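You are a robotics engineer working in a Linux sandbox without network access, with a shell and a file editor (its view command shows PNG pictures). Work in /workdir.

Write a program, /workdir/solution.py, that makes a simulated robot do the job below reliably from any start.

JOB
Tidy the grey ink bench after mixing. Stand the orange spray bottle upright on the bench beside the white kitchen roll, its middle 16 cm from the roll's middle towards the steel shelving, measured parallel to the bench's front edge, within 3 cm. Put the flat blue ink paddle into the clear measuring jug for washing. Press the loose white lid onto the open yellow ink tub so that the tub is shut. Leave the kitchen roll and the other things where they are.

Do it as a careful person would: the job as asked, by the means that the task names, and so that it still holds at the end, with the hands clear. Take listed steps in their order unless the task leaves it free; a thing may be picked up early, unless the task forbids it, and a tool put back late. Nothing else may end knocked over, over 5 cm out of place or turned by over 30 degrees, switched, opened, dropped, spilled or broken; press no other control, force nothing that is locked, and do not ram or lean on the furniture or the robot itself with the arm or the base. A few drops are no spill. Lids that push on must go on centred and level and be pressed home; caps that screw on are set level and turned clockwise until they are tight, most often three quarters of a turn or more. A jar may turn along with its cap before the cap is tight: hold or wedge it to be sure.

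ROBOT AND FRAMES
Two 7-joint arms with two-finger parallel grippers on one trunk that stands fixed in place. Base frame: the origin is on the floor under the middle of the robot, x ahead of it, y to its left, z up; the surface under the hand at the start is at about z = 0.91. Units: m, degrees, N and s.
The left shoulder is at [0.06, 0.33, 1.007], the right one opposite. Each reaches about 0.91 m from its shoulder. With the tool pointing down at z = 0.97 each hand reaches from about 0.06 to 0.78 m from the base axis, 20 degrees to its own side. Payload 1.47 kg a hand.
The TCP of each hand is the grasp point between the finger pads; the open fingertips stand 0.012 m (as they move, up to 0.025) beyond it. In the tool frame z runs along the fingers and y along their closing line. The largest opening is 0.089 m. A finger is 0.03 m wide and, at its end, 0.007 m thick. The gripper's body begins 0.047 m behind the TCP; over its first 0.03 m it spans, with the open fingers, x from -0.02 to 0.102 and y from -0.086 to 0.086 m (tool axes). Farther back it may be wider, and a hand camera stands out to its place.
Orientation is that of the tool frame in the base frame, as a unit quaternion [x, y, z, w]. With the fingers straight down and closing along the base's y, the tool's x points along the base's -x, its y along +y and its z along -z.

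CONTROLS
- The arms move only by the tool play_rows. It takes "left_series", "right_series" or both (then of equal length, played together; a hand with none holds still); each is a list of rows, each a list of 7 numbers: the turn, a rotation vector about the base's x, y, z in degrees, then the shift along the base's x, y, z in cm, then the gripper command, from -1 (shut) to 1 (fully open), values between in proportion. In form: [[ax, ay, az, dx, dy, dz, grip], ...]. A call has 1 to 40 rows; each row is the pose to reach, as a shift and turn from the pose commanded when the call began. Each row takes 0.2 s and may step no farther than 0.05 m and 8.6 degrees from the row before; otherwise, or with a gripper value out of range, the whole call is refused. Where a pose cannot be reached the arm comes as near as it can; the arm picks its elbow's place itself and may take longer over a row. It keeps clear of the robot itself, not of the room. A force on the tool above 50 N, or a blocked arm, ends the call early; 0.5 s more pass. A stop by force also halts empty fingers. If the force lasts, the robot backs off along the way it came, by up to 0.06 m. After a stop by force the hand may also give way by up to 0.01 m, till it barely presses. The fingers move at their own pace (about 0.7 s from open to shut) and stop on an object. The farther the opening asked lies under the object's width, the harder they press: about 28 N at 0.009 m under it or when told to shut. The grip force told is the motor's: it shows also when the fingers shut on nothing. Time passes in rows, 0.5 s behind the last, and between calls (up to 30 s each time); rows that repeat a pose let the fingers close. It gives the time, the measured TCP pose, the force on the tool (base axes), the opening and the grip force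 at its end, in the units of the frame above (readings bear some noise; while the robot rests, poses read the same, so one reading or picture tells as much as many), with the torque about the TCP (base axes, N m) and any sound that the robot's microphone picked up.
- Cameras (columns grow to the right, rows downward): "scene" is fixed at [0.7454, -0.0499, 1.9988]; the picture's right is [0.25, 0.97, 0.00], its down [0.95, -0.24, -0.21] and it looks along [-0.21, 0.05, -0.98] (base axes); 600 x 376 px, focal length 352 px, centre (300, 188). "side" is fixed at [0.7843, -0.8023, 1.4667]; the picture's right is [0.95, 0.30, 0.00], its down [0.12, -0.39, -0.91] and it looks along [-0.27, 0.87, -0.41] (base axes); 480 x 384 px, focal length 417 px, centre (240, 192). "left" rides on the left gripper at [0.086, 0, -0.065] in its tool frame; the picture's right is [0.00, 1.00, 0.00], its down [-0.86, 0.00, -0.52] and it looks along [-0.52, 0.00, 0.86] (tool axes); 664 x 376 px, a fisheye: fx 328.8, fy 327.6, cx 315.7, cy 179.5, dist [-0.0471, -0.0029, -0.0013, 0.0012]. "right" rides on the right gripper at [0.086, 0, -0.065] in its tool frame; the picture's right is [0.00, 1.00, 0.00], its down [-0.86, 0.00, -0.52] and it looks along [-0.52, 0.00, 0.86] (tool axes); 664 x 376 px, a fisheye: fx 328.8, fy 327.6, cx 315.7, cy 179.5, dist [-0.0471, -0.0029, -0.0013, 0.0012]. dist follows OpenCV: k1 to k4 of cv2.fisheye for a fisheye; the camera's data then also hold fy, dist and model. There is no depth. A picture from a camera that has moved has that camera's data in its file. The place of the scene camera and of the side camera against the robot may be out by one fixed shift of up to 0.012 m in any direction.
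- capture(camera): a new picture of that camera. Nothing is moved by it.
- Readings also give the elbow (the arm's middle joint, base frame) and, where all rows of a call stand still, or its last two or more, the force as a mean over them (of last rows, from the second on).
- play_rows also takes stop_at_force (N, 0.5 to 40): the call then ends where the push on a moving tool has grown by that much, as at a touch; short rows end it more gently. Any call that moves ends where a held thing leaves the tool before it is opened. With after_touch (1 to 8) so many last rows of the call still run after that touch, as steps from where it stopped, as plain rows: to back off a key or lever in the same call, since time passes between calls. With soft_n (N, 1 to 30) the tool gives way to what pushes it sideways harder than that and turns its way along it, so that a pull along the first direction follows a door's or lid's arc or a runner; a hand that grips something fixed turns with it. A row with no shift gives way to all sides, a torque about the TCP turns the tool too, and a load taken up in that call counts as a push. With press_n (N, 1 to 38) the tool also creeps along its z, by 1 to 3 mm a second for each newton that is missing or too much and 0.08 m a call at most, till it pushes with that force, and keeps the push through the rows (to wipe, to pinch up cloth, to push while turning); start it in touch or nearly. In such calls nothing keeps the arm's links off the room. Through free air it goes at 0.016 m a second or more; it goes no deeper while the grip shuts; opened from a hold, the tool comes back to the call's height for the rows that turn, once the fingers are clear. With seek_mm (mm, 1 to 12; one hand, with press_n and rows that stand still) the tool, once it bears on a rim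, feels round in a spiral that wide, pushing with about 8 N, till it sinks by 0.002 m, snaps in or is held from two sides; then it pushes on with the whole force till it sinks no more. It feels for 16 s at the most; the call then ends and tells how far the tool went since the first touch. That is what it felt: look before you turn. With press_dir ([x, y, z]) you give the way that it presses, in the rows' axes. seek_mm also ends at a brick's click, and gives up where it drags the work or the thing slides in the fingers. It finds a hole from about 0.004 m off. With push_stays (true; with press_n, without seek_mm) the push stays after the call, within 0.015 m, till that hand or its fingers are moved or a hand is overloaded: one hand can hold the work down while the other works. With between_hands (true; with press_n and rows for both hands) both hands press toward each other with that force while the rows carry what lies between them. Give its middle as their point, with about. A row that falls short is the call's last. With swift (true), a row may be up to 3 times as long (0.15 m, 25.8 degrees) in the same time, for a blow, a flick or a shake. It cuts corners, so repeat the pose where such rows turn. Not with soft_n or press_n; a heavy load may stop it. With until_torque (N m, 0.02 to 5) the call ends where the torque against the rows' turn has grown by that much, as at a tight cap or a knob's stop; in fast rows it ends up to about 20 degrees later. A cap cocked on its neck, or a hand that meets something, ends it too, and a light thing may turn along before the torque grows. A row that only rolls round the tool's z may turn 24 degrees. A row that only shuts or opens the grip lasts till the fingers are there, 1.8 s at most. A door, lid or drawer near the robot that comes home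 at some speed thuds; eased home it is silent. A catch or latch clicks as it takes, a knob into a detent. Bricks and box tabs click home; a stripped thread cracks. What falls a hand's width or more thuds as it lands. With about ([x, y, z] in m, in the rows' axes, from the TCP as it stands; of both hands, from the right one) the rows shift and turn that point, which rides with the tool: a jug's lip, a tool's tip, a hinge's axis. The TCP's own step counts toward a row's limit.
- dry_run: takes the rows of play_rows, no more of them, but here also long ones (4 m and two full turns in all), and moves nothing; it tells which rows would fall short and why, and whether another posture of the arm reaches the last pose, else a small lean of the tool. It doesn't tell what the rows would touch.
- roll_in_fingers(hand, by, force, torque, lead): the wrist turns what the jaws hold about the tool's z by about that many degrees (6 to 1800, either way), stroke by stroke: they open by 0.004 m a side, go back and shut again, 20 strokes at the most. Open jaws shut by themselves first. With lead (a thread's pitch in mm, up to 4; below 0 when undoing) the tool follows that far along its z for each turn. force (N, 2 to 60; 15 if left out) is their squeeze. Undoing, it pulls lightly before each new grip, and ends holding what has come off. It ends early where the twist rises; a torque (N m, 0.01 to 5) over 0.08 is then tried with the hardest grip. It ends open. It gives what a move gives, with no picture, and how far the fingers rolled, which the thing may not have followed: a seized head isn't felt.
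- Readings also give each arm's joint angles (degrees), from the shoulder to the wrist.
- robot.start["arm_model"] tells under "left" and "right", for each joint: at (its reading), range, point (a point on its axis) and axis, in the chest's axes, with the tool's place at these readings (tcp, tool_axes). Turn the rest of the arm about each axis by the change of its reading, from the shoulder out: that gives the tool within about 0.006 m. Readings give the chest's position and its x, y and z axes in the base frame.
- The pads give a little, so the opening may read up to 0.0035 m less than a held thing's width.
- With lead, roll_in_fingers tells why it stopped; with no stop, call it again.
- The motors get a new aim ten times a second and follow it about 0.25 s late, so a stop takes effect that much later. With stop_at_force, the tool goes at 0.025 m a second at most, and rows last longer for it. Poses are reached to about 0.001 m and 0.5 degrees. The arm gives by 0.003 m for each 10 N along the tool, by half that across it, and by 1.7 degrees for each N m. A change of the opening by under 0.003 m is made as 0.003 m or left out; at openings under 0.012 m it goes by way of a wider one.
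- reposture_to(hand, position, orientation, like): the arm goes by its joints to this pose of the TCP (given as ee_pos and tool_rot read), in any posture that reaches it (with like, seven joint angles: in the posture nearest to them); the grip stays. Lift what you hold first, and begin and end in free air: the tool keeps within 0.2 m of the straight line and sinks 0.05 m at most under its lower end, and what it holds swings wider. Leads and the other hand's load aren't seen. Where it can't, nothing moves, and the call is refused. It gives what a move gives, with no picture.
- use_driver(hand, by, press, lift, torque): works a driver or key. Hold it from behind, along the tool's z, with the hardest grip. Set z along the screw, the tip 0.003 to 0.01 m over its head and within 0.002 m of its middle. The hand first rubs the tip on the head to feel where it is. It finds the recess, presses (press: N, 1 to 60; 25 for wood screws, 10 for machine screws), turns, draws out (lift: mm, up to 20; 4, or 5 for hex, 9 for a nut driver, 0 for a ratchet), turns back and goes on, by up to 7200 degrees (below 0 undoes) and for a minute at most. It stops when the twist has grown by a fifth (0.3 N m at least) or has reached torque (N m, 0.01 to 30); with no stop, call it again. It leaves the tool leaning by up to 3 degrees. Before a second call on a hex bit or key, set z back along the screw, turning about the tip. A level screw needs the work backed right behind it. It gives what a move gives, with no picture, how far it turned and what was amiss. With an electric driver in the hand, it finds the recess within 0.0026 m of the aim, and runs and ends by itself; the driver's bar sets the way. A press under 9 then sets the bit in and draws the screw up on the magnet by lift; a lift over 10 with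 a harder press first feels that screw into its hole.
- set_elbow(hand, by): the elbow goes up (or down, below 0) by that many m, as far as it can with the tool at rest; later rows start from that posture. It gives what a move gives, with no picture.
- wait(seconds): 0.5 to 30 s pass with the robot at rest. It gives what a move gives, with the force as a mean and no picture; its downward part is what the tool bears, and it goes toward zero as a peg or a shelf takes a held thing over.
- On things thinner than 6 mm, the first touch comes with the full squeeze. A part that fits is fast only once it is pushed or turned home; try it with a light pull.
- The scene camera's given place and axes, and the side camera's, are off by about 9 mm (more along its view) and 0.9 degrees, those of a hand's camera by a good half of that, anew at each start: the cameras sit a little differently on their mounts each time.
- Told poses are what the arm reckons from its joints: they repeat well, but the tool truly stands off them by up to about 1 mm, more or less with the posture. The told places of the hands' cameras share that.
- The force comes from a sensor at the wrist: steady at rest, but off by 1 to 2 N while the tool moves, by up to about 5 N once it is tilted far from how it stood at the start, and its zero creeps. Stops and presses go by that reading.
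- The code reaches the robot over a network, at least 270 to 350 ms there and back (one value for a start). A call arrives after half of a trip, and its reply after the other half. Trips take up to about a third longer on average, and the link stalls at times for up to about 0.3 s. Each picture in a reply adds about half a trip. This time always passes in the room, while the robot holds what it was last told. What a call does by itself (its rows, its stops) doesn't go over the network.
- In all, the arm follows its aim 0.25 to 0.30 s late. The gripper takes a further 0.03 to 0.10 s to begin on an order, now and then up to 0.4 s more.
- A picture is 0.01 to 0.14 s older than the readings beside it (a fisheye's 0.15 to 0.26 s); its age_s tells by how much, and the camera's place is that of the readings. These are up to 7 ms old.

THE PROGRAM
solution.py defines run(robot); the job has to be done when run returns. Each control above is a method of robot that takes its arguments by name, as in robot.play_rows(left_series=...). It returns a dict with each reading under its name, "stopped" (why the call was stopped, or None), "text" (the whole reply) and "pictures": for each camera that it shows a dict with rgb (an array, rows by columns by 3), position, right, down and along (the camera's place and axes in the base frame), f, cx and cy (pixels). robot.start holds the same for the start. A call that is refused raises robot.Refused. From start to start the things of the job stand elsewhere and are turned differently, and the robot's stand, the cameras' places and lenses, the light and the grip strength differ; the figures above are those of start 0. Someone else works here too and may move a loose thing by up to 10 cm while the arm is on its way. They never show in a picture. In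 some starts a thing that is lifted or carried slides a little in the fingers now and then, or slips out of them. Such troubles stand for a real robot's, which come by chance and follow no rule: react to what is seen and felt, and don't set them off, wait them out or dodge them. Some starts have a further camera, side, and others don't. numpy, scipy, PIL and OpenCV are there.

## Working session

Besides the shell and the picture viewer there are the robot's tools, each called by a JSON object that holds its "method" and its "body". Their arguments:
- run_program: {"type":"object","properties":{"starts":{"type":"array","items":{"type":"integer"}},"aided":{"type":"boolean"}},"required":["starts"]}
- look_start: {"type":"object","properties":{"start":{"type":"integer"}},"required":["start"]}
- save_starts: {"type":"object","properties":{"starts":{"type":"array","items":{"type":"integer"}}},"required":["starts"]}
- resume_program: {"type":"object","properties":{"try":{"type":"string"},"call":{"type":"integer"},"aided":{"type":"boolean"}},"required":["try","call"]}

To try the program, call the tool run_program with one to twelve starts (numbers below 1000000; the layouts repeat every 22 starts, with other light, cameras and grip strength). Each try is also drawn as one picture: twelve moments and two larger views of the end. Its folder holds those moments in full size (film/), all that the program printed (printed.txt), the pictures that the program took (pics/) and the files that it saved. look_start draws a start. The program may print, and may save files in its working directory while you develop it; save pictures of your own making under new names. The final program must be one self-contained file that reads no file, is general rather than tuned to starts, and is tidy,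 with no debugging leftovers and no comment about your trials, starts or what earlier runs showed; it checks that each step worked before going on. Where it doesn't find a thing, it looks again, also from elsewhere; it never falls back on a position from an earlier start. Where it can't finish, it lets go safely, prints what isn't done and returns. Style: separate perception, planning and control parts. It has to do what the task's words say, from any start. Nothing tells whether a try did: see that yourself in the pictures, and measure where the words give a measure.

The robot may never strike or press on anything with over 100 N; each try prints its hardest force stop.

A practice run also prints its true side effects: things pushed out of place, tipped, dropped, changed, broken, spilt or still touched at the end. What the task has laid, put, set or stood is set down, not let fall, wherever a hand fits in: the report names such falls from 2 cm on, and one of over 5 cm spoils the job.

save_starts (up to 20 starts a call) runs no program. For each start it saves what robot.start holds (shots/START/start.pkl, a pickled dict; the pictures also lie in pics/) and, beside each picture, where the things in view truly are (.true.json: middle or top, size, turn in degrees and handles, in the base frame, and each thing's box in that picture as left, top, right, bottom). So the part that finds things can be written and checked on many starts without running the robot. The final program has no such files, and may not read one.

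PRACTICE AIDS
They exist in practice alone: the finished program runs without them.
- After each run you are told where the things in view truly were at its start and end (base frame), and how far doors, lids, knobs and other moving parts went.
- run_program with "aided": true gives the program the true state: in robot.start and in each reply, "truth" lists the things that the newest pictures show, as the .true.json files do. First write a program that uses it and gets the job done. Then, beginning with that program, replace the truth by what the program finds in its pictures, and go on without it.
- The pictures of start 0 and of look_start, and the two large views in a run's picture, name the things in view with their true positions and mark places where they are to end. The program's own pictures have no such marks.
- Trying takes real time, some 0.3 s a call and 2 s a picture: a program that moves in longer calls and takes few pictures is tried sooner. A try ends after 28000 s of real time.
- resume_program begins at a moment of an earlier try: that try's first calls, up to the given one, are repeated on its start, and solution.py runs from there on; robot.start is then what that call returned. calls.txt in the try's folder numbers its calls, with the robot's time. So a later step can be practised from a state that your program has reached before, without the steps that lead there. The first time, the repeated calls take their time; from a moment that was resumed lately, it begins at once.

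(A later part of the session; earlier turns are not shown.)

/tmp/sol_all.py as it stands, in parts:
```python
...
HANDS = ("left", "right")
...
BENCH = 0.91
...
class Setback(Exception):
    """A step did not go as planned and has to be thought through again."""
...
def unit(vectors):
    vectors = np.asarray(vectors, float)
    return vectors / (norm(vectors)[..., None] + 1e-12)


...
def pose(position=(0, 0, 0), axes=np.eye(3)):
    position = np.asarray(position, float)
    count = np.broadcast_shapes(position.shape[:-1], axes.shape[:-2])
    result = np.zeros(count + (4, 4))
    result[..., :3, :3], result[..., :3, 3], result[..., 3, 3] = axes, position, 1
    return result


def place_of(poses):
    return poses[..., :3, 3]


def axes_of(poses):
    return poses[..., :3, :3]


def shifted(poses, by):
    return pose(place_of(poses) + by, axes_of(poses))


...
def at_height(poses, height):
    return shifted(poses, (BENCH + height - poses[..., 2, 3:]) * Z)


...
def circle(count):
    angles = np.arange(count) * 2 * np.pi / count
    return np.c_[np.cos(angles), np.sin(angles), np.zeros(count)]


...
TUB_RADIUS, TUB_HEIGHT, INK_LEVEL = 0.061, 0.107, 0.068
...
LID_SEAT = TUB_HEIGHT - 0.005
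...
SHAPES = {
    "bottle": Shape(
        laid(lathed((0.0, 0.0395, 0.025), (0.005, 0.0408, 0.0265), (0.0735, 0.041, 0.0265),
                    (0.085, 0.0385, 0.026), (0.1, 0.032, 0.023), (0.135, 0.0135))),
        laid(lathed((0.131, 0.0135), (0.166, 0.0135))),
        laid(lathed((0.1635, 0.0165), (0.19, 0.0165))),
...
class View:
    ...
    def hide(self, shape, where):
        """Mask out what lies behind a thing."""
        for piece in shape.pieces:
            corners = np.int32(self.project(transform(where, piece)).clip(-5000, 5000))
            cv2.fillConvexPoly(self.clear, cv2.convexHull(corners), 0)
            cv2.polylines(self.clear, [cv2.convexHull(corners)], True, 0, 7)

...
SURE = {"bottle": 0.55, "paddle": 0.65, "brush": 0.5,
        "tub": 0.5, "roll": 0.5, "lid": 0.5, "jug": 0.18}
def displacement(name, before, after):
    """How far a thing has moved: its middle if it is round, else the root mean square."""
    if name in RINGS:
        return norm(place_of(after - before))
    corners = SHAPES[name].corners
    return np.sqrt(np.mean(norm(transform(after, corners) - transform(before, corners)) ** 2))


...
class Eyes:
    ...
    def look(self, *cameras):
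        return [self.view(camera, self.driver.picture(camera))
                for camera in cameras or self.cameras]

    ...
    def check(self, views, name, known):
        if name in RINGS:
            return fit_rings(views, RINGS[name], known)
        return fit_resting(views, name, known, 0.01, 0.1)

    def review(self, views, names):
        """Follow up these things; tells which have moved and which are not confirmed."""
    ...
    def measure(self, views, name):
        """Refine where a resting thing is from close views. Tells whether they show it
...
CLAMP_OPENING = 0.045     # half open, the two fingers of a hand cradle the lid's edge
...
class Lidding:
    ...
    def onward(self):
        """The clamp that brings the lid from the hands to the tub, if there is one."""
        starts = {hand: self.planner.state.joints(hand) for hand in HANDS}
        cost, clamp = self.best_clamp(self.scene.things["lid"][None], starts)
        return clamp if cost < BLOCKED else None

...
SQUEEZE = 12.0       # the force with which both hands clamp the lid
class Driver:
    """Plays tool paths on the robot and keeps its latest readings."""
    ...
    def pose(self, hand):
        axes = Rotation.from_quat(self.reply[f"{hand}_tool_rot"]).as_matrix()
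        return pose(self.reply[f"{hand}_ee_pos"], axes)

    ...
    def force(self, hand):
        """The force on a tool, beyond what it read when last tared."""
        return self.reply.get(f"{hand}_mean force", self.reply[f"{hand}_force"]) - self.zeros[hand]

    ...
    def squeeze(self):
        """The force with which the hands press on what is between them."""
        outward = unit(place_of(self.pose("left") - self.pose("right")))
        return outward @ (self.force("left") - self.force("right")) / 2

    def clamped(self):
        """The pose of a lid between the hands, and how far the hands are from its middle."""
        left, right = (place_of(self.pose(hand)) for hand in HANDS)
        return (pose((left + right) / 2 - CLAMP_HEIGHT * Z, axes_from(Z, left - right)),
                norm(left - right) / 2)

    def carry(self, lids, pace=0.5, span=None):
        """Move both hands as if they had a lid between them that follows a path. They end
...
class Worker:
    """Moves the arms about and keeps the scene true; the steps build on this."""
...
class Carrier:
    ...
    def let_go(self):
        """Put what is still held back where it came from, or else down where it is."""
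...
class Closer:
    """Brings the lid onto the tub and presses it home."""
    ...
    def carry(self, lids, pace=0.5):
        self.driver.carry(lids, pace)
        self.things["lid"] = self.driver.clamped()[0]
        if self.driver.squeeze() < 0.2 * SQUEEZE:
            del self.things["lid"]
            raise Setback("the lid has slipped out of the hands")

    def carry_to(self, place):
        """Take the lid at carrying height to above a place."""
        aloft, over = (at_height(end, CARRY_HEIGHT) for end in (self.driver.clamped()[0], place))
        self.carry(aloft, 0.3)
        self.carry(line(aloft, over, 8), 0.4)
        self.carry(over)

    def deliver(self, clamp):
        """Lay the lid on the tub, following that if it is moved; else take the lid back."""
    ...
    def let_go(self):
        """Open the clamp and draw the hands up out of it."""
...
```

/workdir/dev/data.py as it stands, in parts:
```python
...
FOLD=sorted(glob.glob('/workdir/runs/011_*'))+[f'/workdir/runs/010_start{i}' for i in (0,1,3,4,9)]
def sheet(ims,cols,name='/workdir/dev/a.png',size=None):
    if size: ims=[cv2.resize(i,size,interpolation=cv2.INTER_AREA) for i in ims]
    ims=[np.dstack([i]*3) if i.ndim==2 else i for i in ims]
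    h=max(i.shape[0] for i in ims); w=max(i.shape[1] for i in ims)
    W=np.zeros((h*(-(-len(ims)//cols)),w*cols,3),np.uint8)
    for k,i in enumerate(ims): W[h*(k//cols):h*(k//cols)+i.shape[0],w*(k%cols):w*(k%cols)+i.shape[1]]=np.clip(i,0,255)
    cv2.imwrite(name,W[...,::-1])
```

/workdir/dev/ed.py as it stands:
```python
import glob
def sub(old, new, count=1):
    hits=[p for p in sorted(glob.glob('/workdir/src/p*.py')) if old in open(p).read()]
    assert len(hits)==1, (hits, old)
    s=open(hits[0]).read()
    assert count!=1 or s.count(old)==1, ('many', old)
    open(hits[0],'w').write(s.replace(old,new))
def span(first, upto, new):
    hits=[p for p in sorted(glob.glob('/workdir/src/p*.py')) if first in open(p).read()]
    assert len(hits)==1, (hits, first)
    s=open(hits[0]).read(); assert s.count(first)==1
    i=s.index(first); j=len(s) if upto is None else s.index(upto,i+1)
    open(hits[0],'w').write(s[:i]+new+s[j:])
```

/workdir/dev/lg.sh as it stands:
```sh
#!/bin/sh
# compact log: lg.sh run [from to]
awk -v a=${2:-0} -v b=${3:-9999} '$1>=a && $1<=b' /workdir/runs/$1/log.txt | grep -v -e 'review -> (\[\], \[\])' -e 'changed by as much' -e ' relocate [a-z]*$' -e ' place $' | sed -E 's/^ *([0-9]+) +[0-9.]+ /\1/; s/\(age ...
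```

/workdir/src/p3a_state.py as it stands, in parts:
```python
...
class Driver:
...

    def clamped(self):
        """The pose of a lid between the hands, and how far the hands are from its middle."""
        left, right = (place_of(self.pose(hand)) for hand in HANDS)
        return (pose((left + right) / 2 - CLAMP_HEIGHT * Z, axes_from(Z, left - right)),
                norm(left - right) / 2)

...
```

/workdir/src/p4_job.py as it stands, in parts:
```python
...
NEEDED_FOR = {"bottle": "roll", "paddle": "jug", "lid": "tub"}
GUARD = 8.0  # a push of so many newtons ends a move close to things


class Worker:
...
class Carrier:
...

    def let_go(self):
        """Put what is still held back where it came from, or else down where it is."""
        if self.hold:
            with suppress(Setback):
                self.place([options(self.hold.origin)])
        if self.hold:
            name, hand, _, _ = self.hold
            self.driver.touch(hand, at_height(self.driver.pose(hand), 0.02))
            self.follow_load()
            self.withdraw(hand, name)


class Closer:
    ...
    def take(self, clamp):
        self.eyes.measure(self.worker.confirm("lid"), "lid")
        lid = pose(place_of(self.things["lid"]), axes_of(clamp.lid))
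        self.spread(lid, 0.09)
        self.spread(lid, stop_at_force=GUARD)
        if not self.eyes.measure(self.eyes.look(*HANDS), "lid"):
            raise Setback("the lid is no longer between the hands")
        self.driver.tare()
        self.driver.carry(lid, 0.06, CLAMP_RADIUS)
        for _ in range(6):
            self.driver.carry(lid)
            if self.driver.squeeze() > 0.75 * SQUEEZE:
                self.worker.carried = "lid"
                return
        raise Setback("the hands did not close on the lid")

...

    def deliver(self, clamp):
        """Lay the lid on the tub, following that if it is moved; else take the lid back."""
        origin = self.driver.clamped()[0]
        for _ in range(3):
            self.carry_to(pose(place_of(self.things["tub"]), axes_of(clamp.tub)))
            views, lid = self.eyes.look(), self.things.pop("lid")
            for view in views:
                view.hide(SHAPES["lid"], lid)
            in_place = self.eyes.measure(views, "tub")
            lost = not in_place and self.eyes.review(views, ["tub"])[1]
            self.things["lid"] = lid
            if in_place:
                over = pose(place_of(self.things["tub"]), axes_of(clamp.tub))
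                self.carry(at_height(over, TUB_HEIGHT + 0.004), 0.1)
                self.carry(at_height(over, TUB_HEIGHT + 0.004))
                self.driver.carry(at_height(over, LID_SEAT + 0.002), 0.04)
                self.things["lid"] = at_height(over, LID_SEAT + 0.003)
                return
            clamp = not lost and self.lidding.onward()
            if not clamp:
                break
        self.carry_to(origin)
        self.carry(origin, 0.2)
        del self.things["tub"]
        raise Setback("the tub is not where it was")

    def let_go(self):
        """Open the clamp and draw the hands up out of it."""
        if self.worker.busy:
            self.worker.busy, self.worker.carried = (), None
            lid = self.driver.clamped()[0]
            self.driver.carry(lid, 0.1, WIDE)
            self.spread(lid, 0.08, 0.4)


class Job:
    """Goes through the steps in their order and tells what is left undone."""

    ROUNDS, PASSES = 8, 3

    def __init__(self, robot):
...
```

```bash
cd /workdir; dev/lg.sh 015_start4 120 9999 | head -120; echo; dev/lg.sh 015_start5 150 9999 | head -90
```

```text
124  m paddle True 0.79 (.728 -.057 1.020) yaw61 el-59 err[-1.6,-0.8,-0.0] 
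125 clamp (.398 .120 .910) yaw120 el0 (.413 -.124 .910) yaw105 el0 
125 bring 
133  m lid True 0.9 (.399 .121 .910) yaw0 el0 err[-1.5,-0.0,-0.2] 
137  m lid True 0.69 (.399 .121 .910) yaw0 el0 err[-1.3,0.1,-0.2] 
139  carry (.399 .121 .910) yaw120 el0 r.0750 sq1.8 dz0.0 Fz 0.6 -0.2 
140  carry (.399 .120 .910) yaw120 el0 r.0748 sq5.2 dz0.3 Fz 1.2 0.2 
141  carry (.399 .121 .910) yaw120 el0 r.0746 sq9.6 dz-0.2 Fz 1.3 -0.2 
141  deliver 
142   carry (.400 .121 1.035) yaw120 el0 r.0745 sq10.7 dz-0.9 Fz -0.2 -0.5 
143   carry (.412 -.124 1.035) yaw105 el0 r.0749 sq14.4 dz-1.2 Fz -0.5 0.0 
144   carry (.413 -.124 1.035) yaw105 el0 r.0748 sq12.6 dz0.7 Fz -0.1 -0.1 
148   m tub True 0.6 (.410 -.125 .910) yaw0 el0 err[-2.7,-0.9,-0.5] 
149   carry (.411 -.125 1.021) yaw105 el0 r.0747 sq11.4 dz-0.5 Fz -0.4 -0.2 
150   carry (.410 -.125 1.021) yaw105 el0 r.0748 sq12.4 dz-0.2 Fz -0.1 -0.1 
151   carry (.410 -.125 1.017) yaw105 el0 r.0747 sq11.7 dz-0.3 Fz 2.3 4.0 
152  carry (.409 -.124 1.015) yaw105 el0 r.0862 sq-0.3 dz2.7 Fz -0.3 0.0 
161  m lid True 0.71 (.408 -.124 1.015) yaw105 el0 err[-0.5,0.1,-0.2] 
162 press 
163  grip right .0000 
170  touch True dz 1.0 F[-0.07 -0.2   1.01] [34,-14,-3,118,-1,76,-28] 
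171  press None [ .4099 -.1229  1.0489] F[-2.99 -2.47 17.56] 
172  press None [ .4107 -.1224  1.0485] F[-4.81 -3.81 32.13] 
173  press SETBACK the lid did not snap home
180  m lid True 0.79 (.410 -.124 1.015) yaw105 el0 err[-0.2,-0.6,-0.2] 
182 clamp (.410 -.124 1.015) yaw60 el0 (.410 -.125 .910) yaw60 el0 
182 bring 
189  review ([],[bottle]) {bot: 0.45,pad: 0.95,bru: 0.68,rol: 0.82,lid: 0.74,jug: 0.25} 
189  m lid True 0.74 (.407 -.124 1.015) yaw105 el0 err[-3.1,-0.9,-0.2] 
193  m lid True 0.65 (.402 -.123 1.015) yaw105 el0 err[-8.1,0.4,-0.2] 
195  carry (.407 -.124 1.015) yaw60 el-0 r.0750 sq1.8 dz0.7 Fz 2.2 0.1 
196  carry (.407 -.124 1.015) yaw60 el-0 r.0749 sq5.6 dz0.3 Fz 2.2 -0.1 
197  carry (.408 -.124 1.015) yaw60 el-0 r.0747 sq10.2 dz0.6 Fz 2.9 0.4 
197  deliver 
198   carry (.408 -.123 1.033) yaw60 el-0 r.0746 sq10.2 dz-2.3 Fz 0.1 -0.6 
199   carry (.410 -.125 1.035) yaw60 el-0 r.0747 sq12.0 dz0.7 Fz -0.1 -0.4 
200   carry (.411 -.125 1.035) yaw60 el-0 r.0747 sq11.6 dz-0.6 Fz -0.1 -0.5 
204   m tub True 0.65 (.415 -.127 .910) yaw0 el0 err[1.0,-2.7,-0.5] 
205   carry (.415 -.127 1.022) yaw60 el-0 r.0747 sq12.3 dz0.0 Fz 0.1 0.3 
206   carry (.415 -.127 1.021) yaw60 el-0 r.0747 sq11.8 dz0.4 Fz 0.3 0.0 
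207   carry (.415 -.127 1.015) yaw60 el-0 r.0746 sq12.4 dz-2.3 Fz 0.3 2.6 
208  carry (.413 -.128 1.015) yaw60 el-0 r.0855 sq0.2 dz1.6 Fz 0.1 -0.1 
217  m lid True 0.81 (.412 -.128 1.015) yaw60 el0 err[-0.8,1.0,-1.2] 
218 press 
219  grip right .0000 
226  touch True dz 1.2 F[-0.15 -0.07  0.92] [42,-15,-10,118,-2,76,-28] 
227  press None [ .4136 -.1274  1.0491] F[-4.3  -2.38 17.49] 
228  press None [ .4148 -.1268  1.0487] F[-6.5  -3.68 31.91] 
229  press SETBACK the lid did not snap home
236  m lid True 0.79 (.412 -.129 1.015) yaw60 el0 err[-1.5,0.3,-0.2] 
237 clamp (.412 -.129 1.015) yaw60 el0 (.415 -.127 .910) yaw60 el0 
237 bring 
244  review ([],[bottle]) {bot: 0.45,pad: 0.96,bru: 0.67,rol: 0.82,lid: 0.68,jug: 0.24} 
244  m lid True 0.68 (.415 -.125 1.015) yaw60 el0 err[0.8,3.7,-0.2] 
248  m lid False 0.63 (.413 -.136 1.015) yaw60 el0 err[-1.1,-7.5,-0.2] 
249  carry (.415 -.126 1.015) yaw60 el-0 r.0859 sq-0.2 dz-0.5 Fz -0.1 0.1 
250  bring SETBACK the lid is no longer between the hands
258  m lid True 0.76 (.413 -.129 1.015) yaw60 el0 err[-1.4,0.4,-0.2] 
259 press 
260  grip right .0000 
267  touch True dz 1.7 F[-0.15 -0.37  0.92] [37,-14,-6,118,-2,76,-29] 
268  press None [ .4149 -.1273  1.049 ] F[-2.99 -2.2  17.38] 
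269  press None [ .416  -.1266  1.0486] F[-5.36 -4.23 32.15] 
270  press SETBACK the lid did not snap home
277  m lid True 0.79 (.413 -.128 1.015) yaw60 el0 err[-1.7,0.9,-0.2] 
278 clamp (.413 -.128 1.015) yaw60 el0 (.415 -.127 .910) yaw60 el0 
278 bring 
285  review ([],[bottle]) {bot: 0.51,pad: 0.95,bru: 0.68,rol: 0.82,lid: 0.69,jug: 0.24} 
285  m lid True 0.69 (.415 -.125 1.015) yaw60 el0 err[0.1,4.5,-0.2] 
289  m lid False 0.63 (.413 -.136 1.015) yaw60 el0 err[-2.0,-6.5,-0.2] 
290  carry (.416 -.125 1.015) yaw60 el-0 r.0861 sq0.0 dz-0.6 Fz -0.2 0.1 
291  bring SETBACK the lid is no longer between the hands
299  m lid True 0.7 (.414 -.128 1.015) yaw60 el0 err[-1.5,1.5,-0.2] 
300 press 
301  grip right .0000 
308  touch True dz 1.3 F[-0.05 -0.57  0.62] [31,-14,-1,118,0,76,-30] 
309  press None [ .4154 -.1262  1.0492] F[-3.73 -2.64 17.63] 
310  press None [ .4165 -.1255  1.0488] F[-6.41 -3.75 31.69] 
311  press SETBACK the lid did not snap home
318  m lid True 0.84 (.415 -.128 1.015) yaw60 el0 err[-0.8,-0.4,-0.2] 
323 clamp (.415 -.128 1.015) yaw60 el0 (.415 -.127 .910) yaw60 el0 
323 bring 
330  review ([],[bottle]) {bot: 0.5,pad: 0.96,bru: 0.68,rol: 0.82,lid: 0.67,jug: 0.24} 
330  m lid True 0.67 (.414 -.125 1.015) yaw60 el0 err[-2.3,2.6,-0.2] 
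334  m lid False 0.66 (.417 -.137 1.015) yaw60 el0 err[0.7,-9.0,-0.2] 
335  carry (.414 -.125 1.015) yaw60 el-0 r.0860 sq-0.0 dz-0.7 Fz -0.2 -0.4 
336  bring SETBACK the lid is no longer between the hands
344  m lid True 0.75 (.415 -.127 1.015) yaw60 el0 err[-1.2,0.7,-0.2] 
345 press 
346  grip right .0000 
353  touch True dz 1.4 F[ 0.25 -0.37  0.22] [36,-14,-6,118,-2,76,-29] 
354  press None [ .4162 -.1262  1.0491] F[-3.39 -2.87 17.48] 
355  press None [ .4176 -.1253  1.0487] F[-5.  -4.1 31.9] 
356  press SETBACK the lid did not snap home
363  m lid True 0.8 (.417 -.128 1.015) yaw60 el0 err[-0.2,1.3,-0.2] 
364 clamp (.417 -.128 1.015) yaw60 el0 (.415 -.127 .910) yaw60 el0 
364 bring 
371  m lid True 0.67 (.414 -.125 1.015) yaw60 el0 err[-2.9,4.0,-0.2] 
375  m lid False 0.61 (.417 -.136 1.015) yaw60 el0 err[0.4,-6.6,-0.2] 
376  carry (.414 -.125 1.015) yaw60 el-0 r.0855 sq-0.0 dz0.0 Fz -0.3 -0.4 
377  bring SETBACK the lid is no longer between the hands
385  m lid True 0.78 (.415 -.129 1.015) yaw60 el0 err[-2.0,0.4,-0.2] 
386 press 
387  grip right .0000 
394  touch True dz 1.7 F[ 0.15 -0.47  0.32] [34,-14,-4,118,-1,76,-30] 
395  press None [ .4166 -.1279  1.0491] F[-3.   -3.05 17.27] 
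396  press None [ .4181 -.1269  1.0483] F[-5.29 -4.22 31.93] 
397  press SETBACK the lid did not snap home
404  m lid True 0.85 (.415 -.128 1.015) yaw60 el0 err[-1.2,-0.4,-0.2] 
405 clamp (.415 -.128 1.015) yaw60 el0 (.415 -.127 .910) yaw60 el0 
405 bring 
412  review ([],[bottle]) {bot: 0.27,pad: 0.96,bru: 0.67,rol: 0.82,lid: 0.69,jug: 0.23} 
412  m lid True 0.67 (.414 -.131 1.015) yaw60 el0 err[-1.8,-3.0,-0.2] 
416  m lid True 0.55 (.415 -.135 1.015) yaw60 el0 err[-0.8,-6.8,-0.2] 
418  carry (.414 -.131 1.015) yaw60 el-0 r.0754 sq2.6 dz0.0 Fz 1.3 0.1 
419  carry (.415 -.131 1.015) yaw60 el-0 r.0753 sq6.6 dz0.1 Fz 2.0 1.2 
420  carry (.415 -.131 1.015) yaw60 el-0 r.0751 sq10.0 dz-0.1 Fz 2.4 1.9 
420  deliver 
421   carry (.415 -.130 1.034) yaw60 el-0 r.0750 sq10.6 dz1.5 Fz 0.0 -0.6 
422   carry (.415 -.127 1.035) yaw60 el-0 r.0748 sq11.6 dz-0.8 Fz 0.0 -0.1 

151  review ([paddle],[]) {pad: 0.98} 
155  m paddle True 0.97 (.651 -.089 1.021) yaw179 el-57 err[0.8,-0.5,-0.4] 
156 clamp (.418 .171 .910) yaw120 el0 (.389 -.090 .910) yaw105 el0 
156 slide 
157  grip left .0000 
164  touch True dz -0.2 F[-0.5  0.3  0.2] [27,-12,-11,133,-3,58,-13] 
165  press None [.4181 .1716 .9437] F[0.4 1.4 5.1] 
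173  m lid True 0.86 (.423 .175 .910) yaw0 el0 err[-0.8,1.2,-0.2] 
174 clamp (.423 .175 .910) yaw120 el0 (.389 -.090 .910) yaw105 el0 
174 bring 
182  m lid True 0.85 (.423 .175 .910) yaw0 el0 err[-1.1,0.6,-0.2] 
186  m lid True 0.69 (.420 .172 .910) yaw0 el0 err[-3.8,-2.1,-0.2] 
188  carry (.423 .175 .910) yaw120 el0 r.0752 sq1.1 dz0.0 Fz 0.0 0.0 
189  carry (.423 .174 .910) yaw120 el0 r.0749 sq4.9 dz0.1 Fz 0.8 0.3 
190  carry (.424 .174 .910) yaw120 el0 r.0748 sq8.5 dz-0.3 Fz 2.5 0.0 
191  carry (.423 .174 .910) yaw120 el0 r.0746 sq11.2 dz0.4 Fz 1.6 0.1 
191  deliver 
192   carry (.424 .174 1.034) yaw120 el0 r.0746 sq11.6 dz-0.9 Fz 0.1 -0.5 
193   carry (.387 -.089 1.035) yaw105 el0 r.0747 sq16.9 dz-1.3 Fz 0.3 -0.1 
194   carry (.389 -.090 1.036) yaw105 el0 r.0748 sq12.1 dz0.9 Fz 0.0 -0.2 
198   m tub True 0.61 (.384 -.090 .910) yaw0 el0 err[-5.3,-0.4,-0.5] 
199   carry (.384 -.090 1.021) yaw105 el0 r.0748 sq11.6 dz-0.6 Fz -0.1 0.0 
200   carry (.384 -.090 1.020) yaw105 el0 r.0746 sq12.2 dz-0.5 Fz 0.3 0.2 
201   carry (.384 -.091 1.016) yaw105 el0 r.0748 sq12.4 dz-0.7 Fz 2.2 2.8 
202  carry (.383 -.090 1.015) yaw105 el0 r.0862 sq0.1 dz3.4 Fz -0.3 0.0 
211  m lid True 0.59 (.383 -.091 1.015) yaw105 el0 err[0.9,-1.0,-0.2] 
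212 press 
213  grip right .0000 
220  touch True dz 0.8 F[-0.1  -0.05  0.82] [51,-15,-12,119,-3,76,-20] 
221  press None [ .3846 -.0896  1.0484] F[-3.84 -2.83 18.24] 
222  press None [ .3853 -.0883  1.0477] F[-5.04 -3.01 31.62] 
223  press SETBACK the lid did not snap home
230  m lid True 0.63 (.382 -.090 1.015) yaw105 el0 err[-0.4,-0.5,-0.2] 
232 clamp (.382 -.090 1.015) yaw60 el0 (.384 -.090 .910) yaw60 el0 
232 bring 
239  m lid True 0.71 (.378 -.090 1.015) yaw105 el0 err[-3.7,0.2,-0.2] 
243  m lid True 0.63 (.375 -.088 1.015) yaw105 el0 err[-7.3,1.8,-0.2] 
245  carry (.379 -.090 1.015) yaw60 el-0 r.0762 sq3.7 dz0.2 Fz 1.5 0.2 
246  carry (.379 -.090 1.015) yaw60 el-0 r.0759 sq7.8 dz0.6 Fz 1.6 1.3 
247  carry (.379 -.089 1.015) yaw59 el-0 r.0759 sq10.4 dz0.3 Fz 1.6 0.8 
247  deliver 
248   carry (.379 -.089 1.033) yaw59 el-0 r.0759 sq11.5 dz0.4 Fz 0.1 -0.3 
249   carry (.384 -.090 1.035) yaw60 el-0 r.0761 sq11.9 dz-1.4 Fz 0.0 -0.2 
250   carry (.384 -.090 1.035) yaw60 el-0 r.0760 sq11.9 dz0.4 Fz -0.1 -0.2 
254   m tub True 0.69 (.384 -.091 .910) yaw0 el0 err[-3.1,1.4,-0.5] 
255   carry (.384 -.091 1.021) yaw59 el-0 r.0759 sq11.9 dz-0.3 Fz -0.1 0.2 
256   carry (.384 -.090 1.021) yaw60 el-0 r.0759 sq12.3 dz0.5 Fz 0.2 -0.2 
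257   carry (.384 -.091 1.014) yaw60 el-0 r.0759 sq12.2 dz-0.1 Fz -0.2 0.1 
258  carry (.382 -.092 1.015) yaw60 el-0 r.0858 sq-0.0 dz-0.8 Fz 0.3 0.1 
267  m lid True 0.72 (.384 -.093 1.015) yaw60 el0 err[-0.8,-0.7,0.8] 
268 press 
269  grip right .0000 
276  touch True dz -2.3 F[0.12 0.18 0.65] [40,-15,-3,120,-1,75,-23] 
277     ! play_rows {'heard': 'snap'}
277  press None [ .3843 -.0917  1.0444] F[-3.44 -2.29 18.15] 
285  m lid True 0.64 (.385 -.092 1.012) yaw60 el0 err[-0.5,-0.4,0.8] 
290 END {'paddle': '(.651 -.089 1.021) yaw179 el-57','roll': '(.575 .491 .910) yaw0 el0','bottle': '(.574 .333 .910) yaw-119 el90','lid': '(.385 -.092 1.012) yaw60 el0'} 
```

```bash
cd /workdir; sed -n 168,174p runs/015_start4/calls.txt | cut -c1-200; cat > solution.py <<'EOF'
import numpy as np
def show(r):
    for t in r.get('truth',[]):
        if 'tub' in t['name']: print('   ',t['name'],t['centre'],t['tilt'])
def run(robot):
    print(list(robot.start))
    show(robot.capture(camera='scene'))
    r=robot.play_rows(right_series=[[0,0,0,0,0,0,-1]]*8,press_n=24,seek_mm=7)
    print(r['text'])
    show(robot.capture(camera='scene'))
    r=robot.play_rows(right_series=[[0,0,0,0,0,z,-1] for z in (1,2,3,4,5)])
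    show(robot.capture(camera='scene'))
EOF
```

```text
168 428.4 s capture
169 432.6 s play_rows
170 435.0 s play_rows
171 437.2 s play_rows
172 439.3 s play_rows
173 441.1 s play_rows
174 446.5 s play_rows
```

{"method": "resume_program", "body": {"try": "015_start4", "call": 170, "aided": true}}

```text
start 4: the program ran to its end; ended at 456 s after 5 calls; force stops 0; side effects: none; picture: runs/016_start4/film.png
truly, at the start (base frame, m): small spray bottle middle [0.726, 0.045, 1.003], turned 56.0 degrees; ink bench worktop top [0.538, 0.05, 0.91], turned -90.0 degrees; blue ink paddle middle [0.285, 0.131, 0.916], turned 90.0 degrees; measuring jug middle [0.73, -0.032, 0.982], turned -156.0 degrees; yellow ink tub middle [0.413, -0.124, 0.964], turned -25.0 degrees; yellow ink tub lid middle [0.4, 0.121, 0.915], turned 90.0 degrees; kitchen roll middle [0.528, 0.404, 1.025], turned 90.0 degrees; scrubbing brush middle [0.554, 0.037, 0.952], turned 92.0 degrees; sponge middle [0.45, -0.37, 0.926]
truly, at the end (base frame, m): small spray bottle middle [0.531, 0.237, 1.022], turned 91.0 degrees; ink bench worktop top [0.538, 0.05, 0.91], turned -90.0 degrees; blue ink paddle middle [0.73, -0.056, 1.02], turned 61.0 degrees; measuring jug middle [0.73, -0.039, 0.982], turned -153.0 degrees; yellow ink tub middle [0.414, -0.119, 0.964], turned -24.0 degrees; yellow ink tub lid middle [0.407, -0.118, 1.02], turned 75.0 degrees; scrubbing brush middle [0.554, 0.037, 0.952], turned 92.0 degrees; sponge middle [0.45, -0.37, 0.926]; small spray bottle trigger middle [0.531, 0.206, 1.09], turned to -0.0 degrees (shut 0.0, open 20.0); kitchen scale tare button middle [0.675, -0.364, 0.929], slid to -0.0 (shut 0.0, open 0.002); mixing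 cup middle [0.35, -0.5, 0.955], turned 90.0 degrees; kitchen roll middle [0.528, 0.404, 1.025], turned 90.0 degrees; mixing cup middle [0.5, -0.5, 0.955], turned 90.0 degrees
truly, parts that move: small spray bottle trigger turns from 0 (shut) to 20 (open) degrees: -0 at the start, -0 to -0 on the way, -0 at the end; kitchen scale tare button slides from 0 (shut) to 2 (open) mm: -0 at the start, -0 to -0 on the way, -0 at the end
['stopped', 'text', 'time_s', 'left_ee_pos', 'left_tool_rot', 'left_force', 'left_ft_torque', 'left_gripper_width', 'left_finger_force', 'left_joint angles', 'left_elbow', 'right_ee_pos', 'right_tool_rot', 'right_force', 'right_ft_torque', 'right_gripper_width', 'right_finger_force', 'right_joint angles', 'right_elbow', "right joints allow a turn about the tool's z of", 'chest position', 'chest axes', 'stopped in row 7 (right hand)', 'truth', 'pictures', 'arm_model']
    yellow ink tub [0.413, -0.124, 0.964] 0
    yellow ink tub lid [0.409, -0.124, 1.02] 4
time_s: 453.1
left_ee_pos: [0.3, 0.4496, 1.3605]
left_tool_rot: [0.892, -0.158, 0.418, 0.073]
left_force: [0.1, 0.1, -0.1]
left_mean force: [-0.03, 0.01, 0.08]
left_ft_torque: [-0.01, 0.0, -0.02]
left_gripper_width: 0.0448
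left_finger_force: 0.0
left_joint angles: [24.3, -60.9, -24.0, 105.4, -7.4, 83.2, -20.3]
left_elbow: [-0.143, 0.4451, 1.191]
right_ee_pos: [0.4022, -0.1224, 1.0492]
right_tool_rot: [0.867, 0.498, 0.004, 0.002]
right_force: [0.2, -3.4, 9.0]
right_mean force: [0.1, -0.34, 7.84]
right_ft_torque: [0.07, -0.04, -0.03]
right_gripper_width: 0.0
right_finger_force: 21.8
right_joint angles: [34.0, -15.7, -2.3, 119.8, -0.8, 75.5, -27.8]
right_elbow: [0.0371, -0.3479, 1.3031]
right joints allow a turn about the tool's z of: [210.0, -150.0]
the right tool went since the first touch: [-0.006, 0.0014, -0.0005]
chest position: [0.0, -0.0, 1.007]
chest axes: [[1.0, 0.0, 0.0001], [0.0, 1.0, 0.0001], [-0.0001, -0.0001, 1.0]]
    yellow ink tub [0.414, -0.119, 0.964] 0
    yellow ink tub lid [0.407, -0.118, 1.02] 5
    yellow ink tub [0.414, -0.119, 0.964] 0
    yellow ink tub lid [0.407, -0.118, 1.02] 5
```

```bash
cd /workdir; cat src/p*.py > solution.py; cat >> solution.py <<'EOF'
np.set_printoptions(precision=3, suppress=True, linewidth=200)
def show(r):
    for t in r.get('truth',[]):
        if 'tub' in t['name']: print('   ',t['name'],t['centre'],t['tilt'])
def wrench(d):
    c=place_of(d.clamped()[0]); F=0; M=0
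    for h in HANDS:
        f=np.array(d.reply.get(f"{h}_mean force", d.reply[f"{h}_force"])); m=np.array(d.reply[f"{h}_ft_torque"])
        F=F+f; M=M+m+np.cross(place_of(d.pose(h))-c,f)
    return np.r_[F,M]
def run(robot):
    d=Driver(robot); d.asked={h:CLAMP_OPENING for h in HANDS}
    lid,r=d.clamped(); d.span=r-0.0025
    d.squeeze=lambda:SQUEEZE
    show(robot.capture(camera='scene'))
    print(place_of(lid))
    base=pose((.3893,-.0896,BENCH),axes_of(lid))
    offs=[(0,0)]+[tuple(4*c[:2]) for c in circle(6)]+[(2,0),(0,2),(-2,0),(0,-2),(7,0),(0,-7)]
    for o in offs:
        over=shifted(base,np.r_[o,0]/1000)
        d.carry(at_height(over,TUB_HEIGHT+.004),0.1); d.reply=robot.wait(seconds=0.5); w0=wrench(d); p0=place_of(d.clamped()[0])
        for z in (-.001,-.003):
            d.carry(at_height(over,TUB_HEIGHT+z),0.04); w1=wrench(d)-w0; d.reply=robot.wait(seconds=0.5); w=wrench(d)-w0
            print(np.round(o,1),z,np.round((place_of(d.clamped()[0]-base))*1e3,1),'now',w1,'wait',w,'cop',np.round(np.array([-w[4],w[3]])/max(w[2],.3)*1e3))
        d.carry(at_height(over,TUB_HEIGHT+.004),0.1)
    show(robot.capture(camera='scene'))
EOF
```

```text
(no output)
```

{"method": "resume_program", "body": {"try": "015_start5", "call": 194, "aided": true}}

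```text
start 5: the program ran to its end; ended at 613 s after 93 calls; force stops 0; side effects: yellow ink/cap is still touched; picture: runs/017_start5/film.png
truly, at the start (base frame, m): small spray bottle middle [0.767, 0.163, 0.932], turned 91.0 degrees; ink bench worktop top [0.588, 0.1, 0.91], turned -90.0 degrees; blue ink paddle middle [0.34, 0.253, 0.916], turned 95.0 degrees; measuring jug middle [0.631, -0.103, 0.982], turned -70.0 degrees; yellow ink tub middle [0.389, -0.09, 0.964], turned -125.0 degrees; yellow ink tub lid middle [0.45, 0.223, 0.915], turned 90.0 degrees; sponge middle [0.5, -0.32, 0.926]
truly, at the end (base frame, m): small spray bottle middle [0.583, 0.328, 1.022], turned 152.0 degrees; ink bench worktop top [0.588, 0.1, 0.91], turned -90.0 degrees; blue ink paddle middle [0.65, -0.089, 1.021], turned 179.0 degrees; measuring jug middle [0.631, -0.103, 0.982], turned -70.0 degrees; yellow ink tub middle [0.389, -0.09, 0.964], turned -125.0 degrees; yellow ink tub lid middle [0.388, -0.097, 1.025], turned 74.0 degrees; sponge middle [0.5, -0.32, 0.926]; mixing cup middle [0.4, -0.45, 0.955], turned 90.0 degrees; scrubbing brush middle [0.609, 0.139, 0.952], turned 89.0 degrees; mixing cup middle [0.55, -0.45, 0.955], turned 90.0 degrees; kitchen scale tare button middle [0.725, -0.314, 0.929], slid to -0.0 (shut 0.0, open 0.002); small spray bottle trigger middle [0.61, 0.314, 1.09], turned to -0.0 degrees (shut 0.0, open 20.0)
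truly, parts that move: kitchen scale tare button slides from 0 (shut) to 2 (open) mm: -0 at the start, -0 to -0 on the way, -0 at the end; small spray bottle trigger turns from 0 (shut) to 20 (open) degrees: -0 at the start, -0 to -0 on the way, -0 at the end; top ink bench drawer slides from 0 (shut) to 475 (open) mm: 0 at the start, 0 to 0 on the way, 0 at the end; second ink bench drawer slides from 0 (shut) to 475 (open) mm: 0 at the start, 0 to 0 on the way, 0 at the end; left ink bench cupboard door turns from 0 (shut) to 94 (open) degrees: 0 at the start, 0 to 0 on the way, 0 at the end
5   0.068 -0.147  0.057] cop [25. 12.]
[-2.  -3.5] -0.001 [ -2.1  -3.3 106.1] now [ 0.64   0.21   0.34  -0.016  0.044 -0.038] wait [ 0.54   0.02   0.31  -0.022  0.064 -0.03 ] cop [-205.  -71.]
[-2.  -3.5] -0.003 [ -1.7  -3.4 105.4] now [-0.26  -0.69   3.94   0.116 -0.057 -0.021] wait [-0.11  -0.17   3.89   0.148 -0.025 -0.026] cop [ 6. 38.]
[ 2.  -3.5] -0.001 [  2.7  -3.6 106.4] now [ 0.31  -0.59  -0.13   0.105  0.087 -0.02 ] wait [ 0.01  -0.39   0.01   0.038  0.034  0.005] cop [-112.  125.]
[ 2.  -3.5] -0.003 [  2.2  -3.5 105.4] now [-0.79   0.71   5.57   0.021  0.297 -0.067] wait [ 0.77   0.33   5.36   0.05   0.277 -0.021] cop [-52.   9.]
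[2 0] -0.001 [  2.1   0.3 106. ] now [-0.2   -0.25   0.45  -0.028  0.004 -0.   ] wait [ 0.04  -0.23   0.5    0.012  0.026  0.004] cop [-53.  24.]
[2 0] -0.003 [  2.3   0.1 105.6] now [-1.3   -0.55   4.25  -0.159  0.154 -0.043] wait [-1.05  -0.68   4.35  -0.124  0.158 -0.025] cop [-36. -28.]
[0 2] -0.001 [  0.3   1.6 106.2] now [ 0.47  -0.27   0.26   0.051  0.089 -0.005] wait [ 0.1   -0.37   0.31   0.093  0.029 -0.024] cop [-95. 299.]
[0 2] -0.003 [  0.4   1.9 105.6] now [ 0.17  -1.37   4.56  -0.077  0.134  0.019] wait [-0.01  -1.     4.52  -0.091  0.088  0.015] cop [-19. -20.]
[-2  0] -0.001 [ -2.2   0.  106.4] now [-0.29   0.02   0.34   0.074 -0.041 -0.006] wait [-0.13  -0.29   0.47   0.108 -0.018  0.007] cop [ 38. 231.]
[-2  0] -0.003 [ -1.7   0.1 105.1] now [ 0.01  -0.58   3.34  -0.065 -0.026 -0.039] wait [-0.23  -0.34   3.36  -0.086 -0.053 -0.059] cop [ 16. -26.]
[ 0 -2] -0.001 [  0.   -1.8 106. ] now [ 0.28   0.29   0.14  -0.064  0.08  -0.015] wait [ 0.38   0.37   0.26  -0.062  0.083  0.01 ] cop [-277. -205.]
[ 0 -2] -0.003 [ -0.2  -2.4 105. ] now [1.18  0.39  3.24  0.01  0.289 0.031] wait [ 0.53   0.6    3.47   0.044  0.262 -0.008] cop [-76.  13.]
[7 0] -0.001 [  7.    0.5 106.4] now [ 0.4   -0.33   0.45   0.105  0.125 -0.024] wait [ 0.54  -0.15   0.84   0.076  0.188 -0.022] cop [-223.   90.]
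[7 0] -0.003 [  7.5  -0.  105.6] now [-0.2    1.67   7.25   0.137  0.314 -0.07 ] wait [-0.1    1.28   7.13   0.094  0.24  -0.02 ] cop [-34.  13.]
[ 0 -7] -0.001 [ -0.1  -7.5 106.3] now [ 0.02   0.6    0.45  -0.042 -0.021 -0.029] wait [-0.37   0.39   0.51   0.002 -0.094 -0.004] cop [185.   4.]
[ 0 -7] -0.003 [  0.5  -7.1 105.6] now [-0.98  -1.1    5.45   0.1   -0.046 -0.044] wait [-0.67  -0.91   5.43   0.122 -0.066 -0.013] cop [12. 23.]
    yellow ink tub [0.389, -0.09, 0.964] 0
    yellow ink tub lid [0.388, -0.097, 1.025] 1
```

```bash
cd /workdir; cut -c1-200 runs/017_start5/printed.txt | grep -v -- ' -0.001 \['
```

```text
    yellow ink tub [0.389, -0.09, 0.964] 0
    yellow ink tub lid [0.389, -0.09, 1.041] 1
[ 0.389 -0.09   1.035]
[0 0] -0.003 [ -0.1   0.1 103.3] now [-0.56  -0.33  -0.06  -0.024 -0.087  0.025] wait [-0.42  -0.48  -0.01   0.031 -0.075  0.033] cop [251. 102.]
[4. 0.] -0.003 [  4.1   0.  105.8] now [-0.77   0.33   7.72   0.045  0.066 -0.006] wait [0.01  0.45  6.56  0.021 0.019 0.056] cop [-3.  3.]
[2.  3.5] -0.003 [  2.1   4.  105.6] now [ 0.2    0.47   5.24  -0.224 -0.107  0.001] wait [ 0.18   0.17   5.21  -0.235 -0.102 -0.012] cop [ 20. -45.]
[-2.   3.5] -0.003 [ -1.7   3.8 105.7] now [-0.92  -0.57   6.5    0.029 -0.305 -0.016] wait [-0.66  -0.1    6.4    0.008 -0.228 -0.015] cop [36.  1.]
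[-4.  0.] -0.003 [ -3.8   0.1 105.6] now [-0.97  -0.24   5.24  -0.094 -0.095  0.022] wait [-0.59   0.19   5.85   0.068 -0.147  0.057] cop [25. 12.]
[-2.  -3.5] -0.003 [ -1.7  -3.4 105.4] now [-0.26  -0.69   3.94   0.116 -0.057 -0.021] wait [-0.11  -0.17   3.89   0.148 -0.025 -0.026] cop [ 6. 38.]
[ 2.  -3.5] -0.003 [  2.2  -3.5 105.4] now [-0.79   0.71   5.57   0.021  0.297 -0.067] wait [ 0.77   0.33   5.36   0.05   0.277 -0.021] cop [-52.   9.]
[2 0] -0.003 [  2.3   0.1 105.6] now [-1.3   -0.55   4.25  -0.159  0.154 -0.043] wait [-1.05  -0.68   4.35  -0.124  0.158 -0.025] cop [-36. -28.]
[0 2] -0.003 [  0.4   1.9 105.6] now [ 0.17  -1.37   4.56  -0.077  0.134  0.019] wait [-0.01  -1.     4.52  -0.091  0.088  0.015] cop [-19. -20.]
[-2  0] -0.003 [ -1.7   0.1 105.1] now [ 0.01  -0.58   3.34  -0.065 -0.026 -0.039] wait [-0.23  -0.34   3.36  -0.086 -0.053 -0.059] cop [ 16. -26.]
[ 0 -2] -0.003 [ -0.2  -2.4 105. ] now [1.18  0.39  3.24  0.01  0.289 0.031] wait [ 0.53   0.6    3.47   0.044  0.262 -0.008] cop [-76.  13.]
[7 0] -0.003 [  7.5  -0.  105.6] now [-0.2    1.67   7.25   0.137  0.314 -0.07 ] wait [-0.1    1.28   7.13   0.094  0.24  -0.02 ] cop [-34.  13.]
[ 0 -7] -0.003 [  0.5  -7.1 105.6] now [-0.98  -1.1    5.45   0.1   -0.046 -0.044] wait [-0.67  -0.91   5.43   0.122 -0.066 -0.013] cop [12. 23.]
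    yellow ink tub [0.389, -0.09, 0.964] 0
    yellow ink tub lid [0.388, -0.097, 1.025] 1
```

```bash
cd /workdir; cp -r src src_bak1; cat > /tmp/e1.py <<'EOF'
import sys; sys.path.insert(0,'/workdir/dev')
from ed import *
sub('''    def clamped(self):
        """The pose of a lid''','''    def borne(self):
        """The force with which both tools together are pushed upwards."""
        return sum(self.force(hand)[2] for hand in HANDS)

    def clamped(self):
        """The pose of a lid''')
sub('''        if not self.eyes.measure(self.eyes.look(*HANDS), "lid"):
''','''        if self.eyes.check(self.eyes.look(*HANDS), "lid", lid)[1] < 0.8 * SURE["lid"]:
''')
span('''    def deliver(self, clamp):''','''    def let_go(self):
        """Open the clamp''','''    def deliver(self, clamp):
        """Lay the lid on the tub, following that if it is moved; else take the lid back."""
        origin = self.driver.clamped()[0]
        for _ in range(3):
            known = self.things["tub"]
            self.carry_to(pose(place_of(known), axes_of(clamp.tub)))
            views, lid = self.eyes.look(), self.things.pop("lid")
            for view in views:
                view.hide(SHAPES["lid"], lid)
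            in_place = self.eyes.measure(views, "tub")
            lost = not in_place and self.eyes.review(views, ["tub"])[1]
            self.things["lid"] = lid
            if in_place:
                # Half hidden under the lid, the tub is seen less exactly than before.
                if displacement("tub", known, self.things["tub"]) > FEELING_REACH:
                    known = self.things["tub"]
                self.seat(pose(place_of(known), axes_of(clamp.tub)))
                return
            clamp = not lost and self.lidding.onward()
            if not clamp:
                break
        self.carry_to(origin)
        self.carry(origin, 0.2)
        del self.things["tub"]
        raise Setback("the tub is not where it was")

    def seat(self, tub):
        """Let the lid down lightly and slide it in widening rings until it drops over the rim."""
        for pace in (0.1, 0.5):
            self.carry(at_height(tub, TUB_HEIGHT + 0.004), pace)
        hanging, height = self.driver.borne(), TUB_HEIGHT - 0.003
        rings = [circle(6 * ring) * FEELING_REACH * ring / 3 for ring in (1, 2, 3)]
        for offset in np.vstack([0 * X, *rings, 0 * X]):
            self.things["tub"] = shifted(tub, offset)
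            self.carry(at_height(self.things["tub"], height), 0.04)
            push = self.driver.borne() - hanging
            if push < 1.8 and height < TUB_HEIGHT:
                break
            height = max(height + 0.0002 * (push - 5.0), TUB_HEIGHT - 0.003)
        self.things["lid"] = at_height(self.things["tub"], LID_SEAT + 0.003)

''')
sub('''GUARD = 8.0  # a push of so many newtons ends a move close to things
''','''GUARD = 8.0              # a push of so many newtons ends a move close to things
FEELING_REACH = 0.006    # how far from its expected place the tub's rim is felt for
''')
EOF
python /tmp/e1.py; cat src/p*.py > solution.py; cat >> solution.py <<'EOF'
np.set_printoptions(precision=4, suppress=True, linewidth=200)
def show(r):
    print('   ',[(t['centre'],t['tilt']) for t in r.get('truth',[]) if 'tub' in t['name']])
    return [np.array(t['centre']) for t in r.get('truth',[]) if t['name']=='yellow ink tub'][0]
def run(robot):
    w=Worker(robot); c=Closer(w); d=w.driver; d.asked={h:CLAMP_OPENING for h in HANDS}
    lid,r=d.clamped(); d.span=r-0.0025
    out=unit(place_of(d.pose("left")-d.pose("right")))
    s=d.squeeze(); print(s); d.zeros['left']=out*(s-12); d.zeros['right']=-out*(s-12)
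    b=d.borne; L=[]
    def bb(): L.append(round(b(),1)); return b()
    d.borne=bb
    t=show(robot.capture(camera='scene'))
    for o in [(3,0),(-1,3),(-3.5,-3.5),(0,-1.5),(5,2),(-1,-2.7),(2,-5.5)]:
        base=pose((t[0],t[1],BENCH),axes_of(lid))
        L.clear(); c.seat(shifted(base,np.r_[o,0]/1000))
        print(o,len(L)-1,L,place_of(d.clamped()[0]),d.squeeze())
        t=show(robot.capture(camera='scene'))
        d.carry(at_height(d.clamped()[0],TUB_HEIGHT+.01),0.1)
EOF
```

```text
(no output)
```

{"method": "resume_program", "body": {"try": "015_start5", "call": 194, "aided": true}}

```text
start 5: the program crashed; ended at 541 s after 40 calls; force stops 0; side effects: yellow ink/cap is still touched; picture: runs/018_start5/film.png
truly, at the start (base frame, m): small spray bottle middle [0.767, 0.163, 0.932], turned 91.0 degrees; ink bench worktop top [0.588, 0.1, 0.91], turned -90.0 degrees; blue ink paddle middle [0.34, 0.253, 0.916], turned 95.0 degrees; measuring jug middle [0.631, -0.103, 0.982], turned -70.0 degrees; yellow ink tub middle [0.389, -0.09, 0.964], turned -125.0 degrees; yellow ink tub lid middle [0.45, 0.223, 0.915], turned 90.0 degrees; sponge middle [0.5, -0.32, 0.926]
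truly, at the end (base frame, m): small spray bottle middle [0.583, 0.328, 1.022], turned 152.0 degrees; ink bench worktop top [0.588, 0.1, 0.91], turned -90.0 degrees; blue ink paddle middle [0.65, -0.089, 1.021], turned 179.0 degrees; measuring jug middle [0.631, -0.103, 0.982], turned -70.0 degrees; yellow ink tub middle [0.39, -0.086, 0.964], turned -128.0 degrees; yellow ink tub lid middle [0.395, -0.084, 1.022], turned 74.0 degrees; sponge middle [0.5, -0.32, 0.926]; scrubbing brush middle [0.609, 0.139, 0.952], turned 89.0 degrees; mixing cup middle [0.4, -0.45, 0.955], turned 90.0 degrees; mixing cup middle [0.55, -0.45, 0.955], turned 90.0 degrees; kitchen scale tare button middle [0.725, -0.314, 0.929], slid to -0.0 (shut 0.0, open 0.002); small spray bottle trigger middle [0.61, 0.314, 1.09], turned to -0.0 degrees (shut 0.0, open 20.0)
truly, parts that move: kitchen scale tare button slides from 0 (shut) to 2 (open) mm: -0 at the start, -0 to -0 on the way, -0 at the end; small spray bottle trigger turns from 0 (shut) to 20 (open) degrees: -0 at the start, -0 to -0 on the way, -0 at the end
12.03082652200049
    [([0.389, -0.09, 0.964], 0), ([0.389, -0.09, 1.041], 1)]
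(3, 0) 11 [np.float64(0.1), np.float64(5.3), np.float64(7.6), np.float64(6.8), np.float64(4.7), np.float64(2.6), np.float64(2.9), np.float64(3.2), np.float64(4.9), np.float64(4.6), np.float64(3.9), np.float64(0.5)] [ 0.3916 -0.0853  1.0126] 11.531352455760038
    [([0.392, -0.086, 0.964], 0), ([0.392, -0.085, 1.019], 2)]
(-1, 3) 7 [np.float64(0.0), np.float64(4.2), np.float64(4.8), np.float64(6.8), np.float64(5.5), np.float64(4.5), np.float64(4.2), np.float64(0.1)] [ 0.3912 -0.0859  1.0124] 12.805925818003566
    [([0.39, -0.086, 0.964], 0), ([0.391, -0.086, 1.021], 2)]
(-3.5, -3.5) 1 [np.float64(0.3), np.float64(1.2)] [ 0.3862 -0.0897  1.0143] 12.036143840674375
    [([0.39, -0.086, 0.964], 0), ([0.386, -0.09, 1.023], 1)]
(0, -1.5) 1 [np.float64(0.8), np.float64(0.2)] [ 0.3899 -0.0876  1.0144] 11.499218167656194
    [([0.39, -0.086, 0.964], 0), ([0.39, -0.088, 1.023], 0)]
Traceback (most recent call last):
  File "solution.py", line 2113, in run
    L.clear(); c.seat(shifted(base,np.r_[o,0]/1000))
               ~~~~~~^^^^^^^^^^^^^^^^^^^^^^^^^^^^^^^
  File "solution.py", line 2015, in seat
    self.carry(at_height(self.things["tub"], height), 0.04)
    ~~~~~~~~~~^^^^^^^^^^^^^^^^^^^^^^^^^^^^^^^^^^^^^^^^^^^^^
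  File "solution.py", line 1968, in carry
    self.driver.carry(lids, pace)
    ~~~~~~~~~~~~~~~~~^^^^^^^^^^^^
  File "solution.py", line 1634, in carry
    self.move({hand: clamp_pose(hand, lids, self.span) for hand in HANDS}, pace, starts=starts)
    ~~~~~~~~~^^^^^^^^^^^^^^^^^^^^^^^^^^^^^^^^^^^^^^^^^^^^^^^^^^^^^^^^^^^^^^^^^^^^^^^^^^^^^^^^^^
  File "solution.py", line 1590, in move
    raise Setback(f"a move was cut short: {self.reply['stopped'] or 'out of reach'}")
<run_path>.Setback: a move was cut short: stopped in row 5 (left hand): the held thing left the tool; the commanded pose is now the measured one
```

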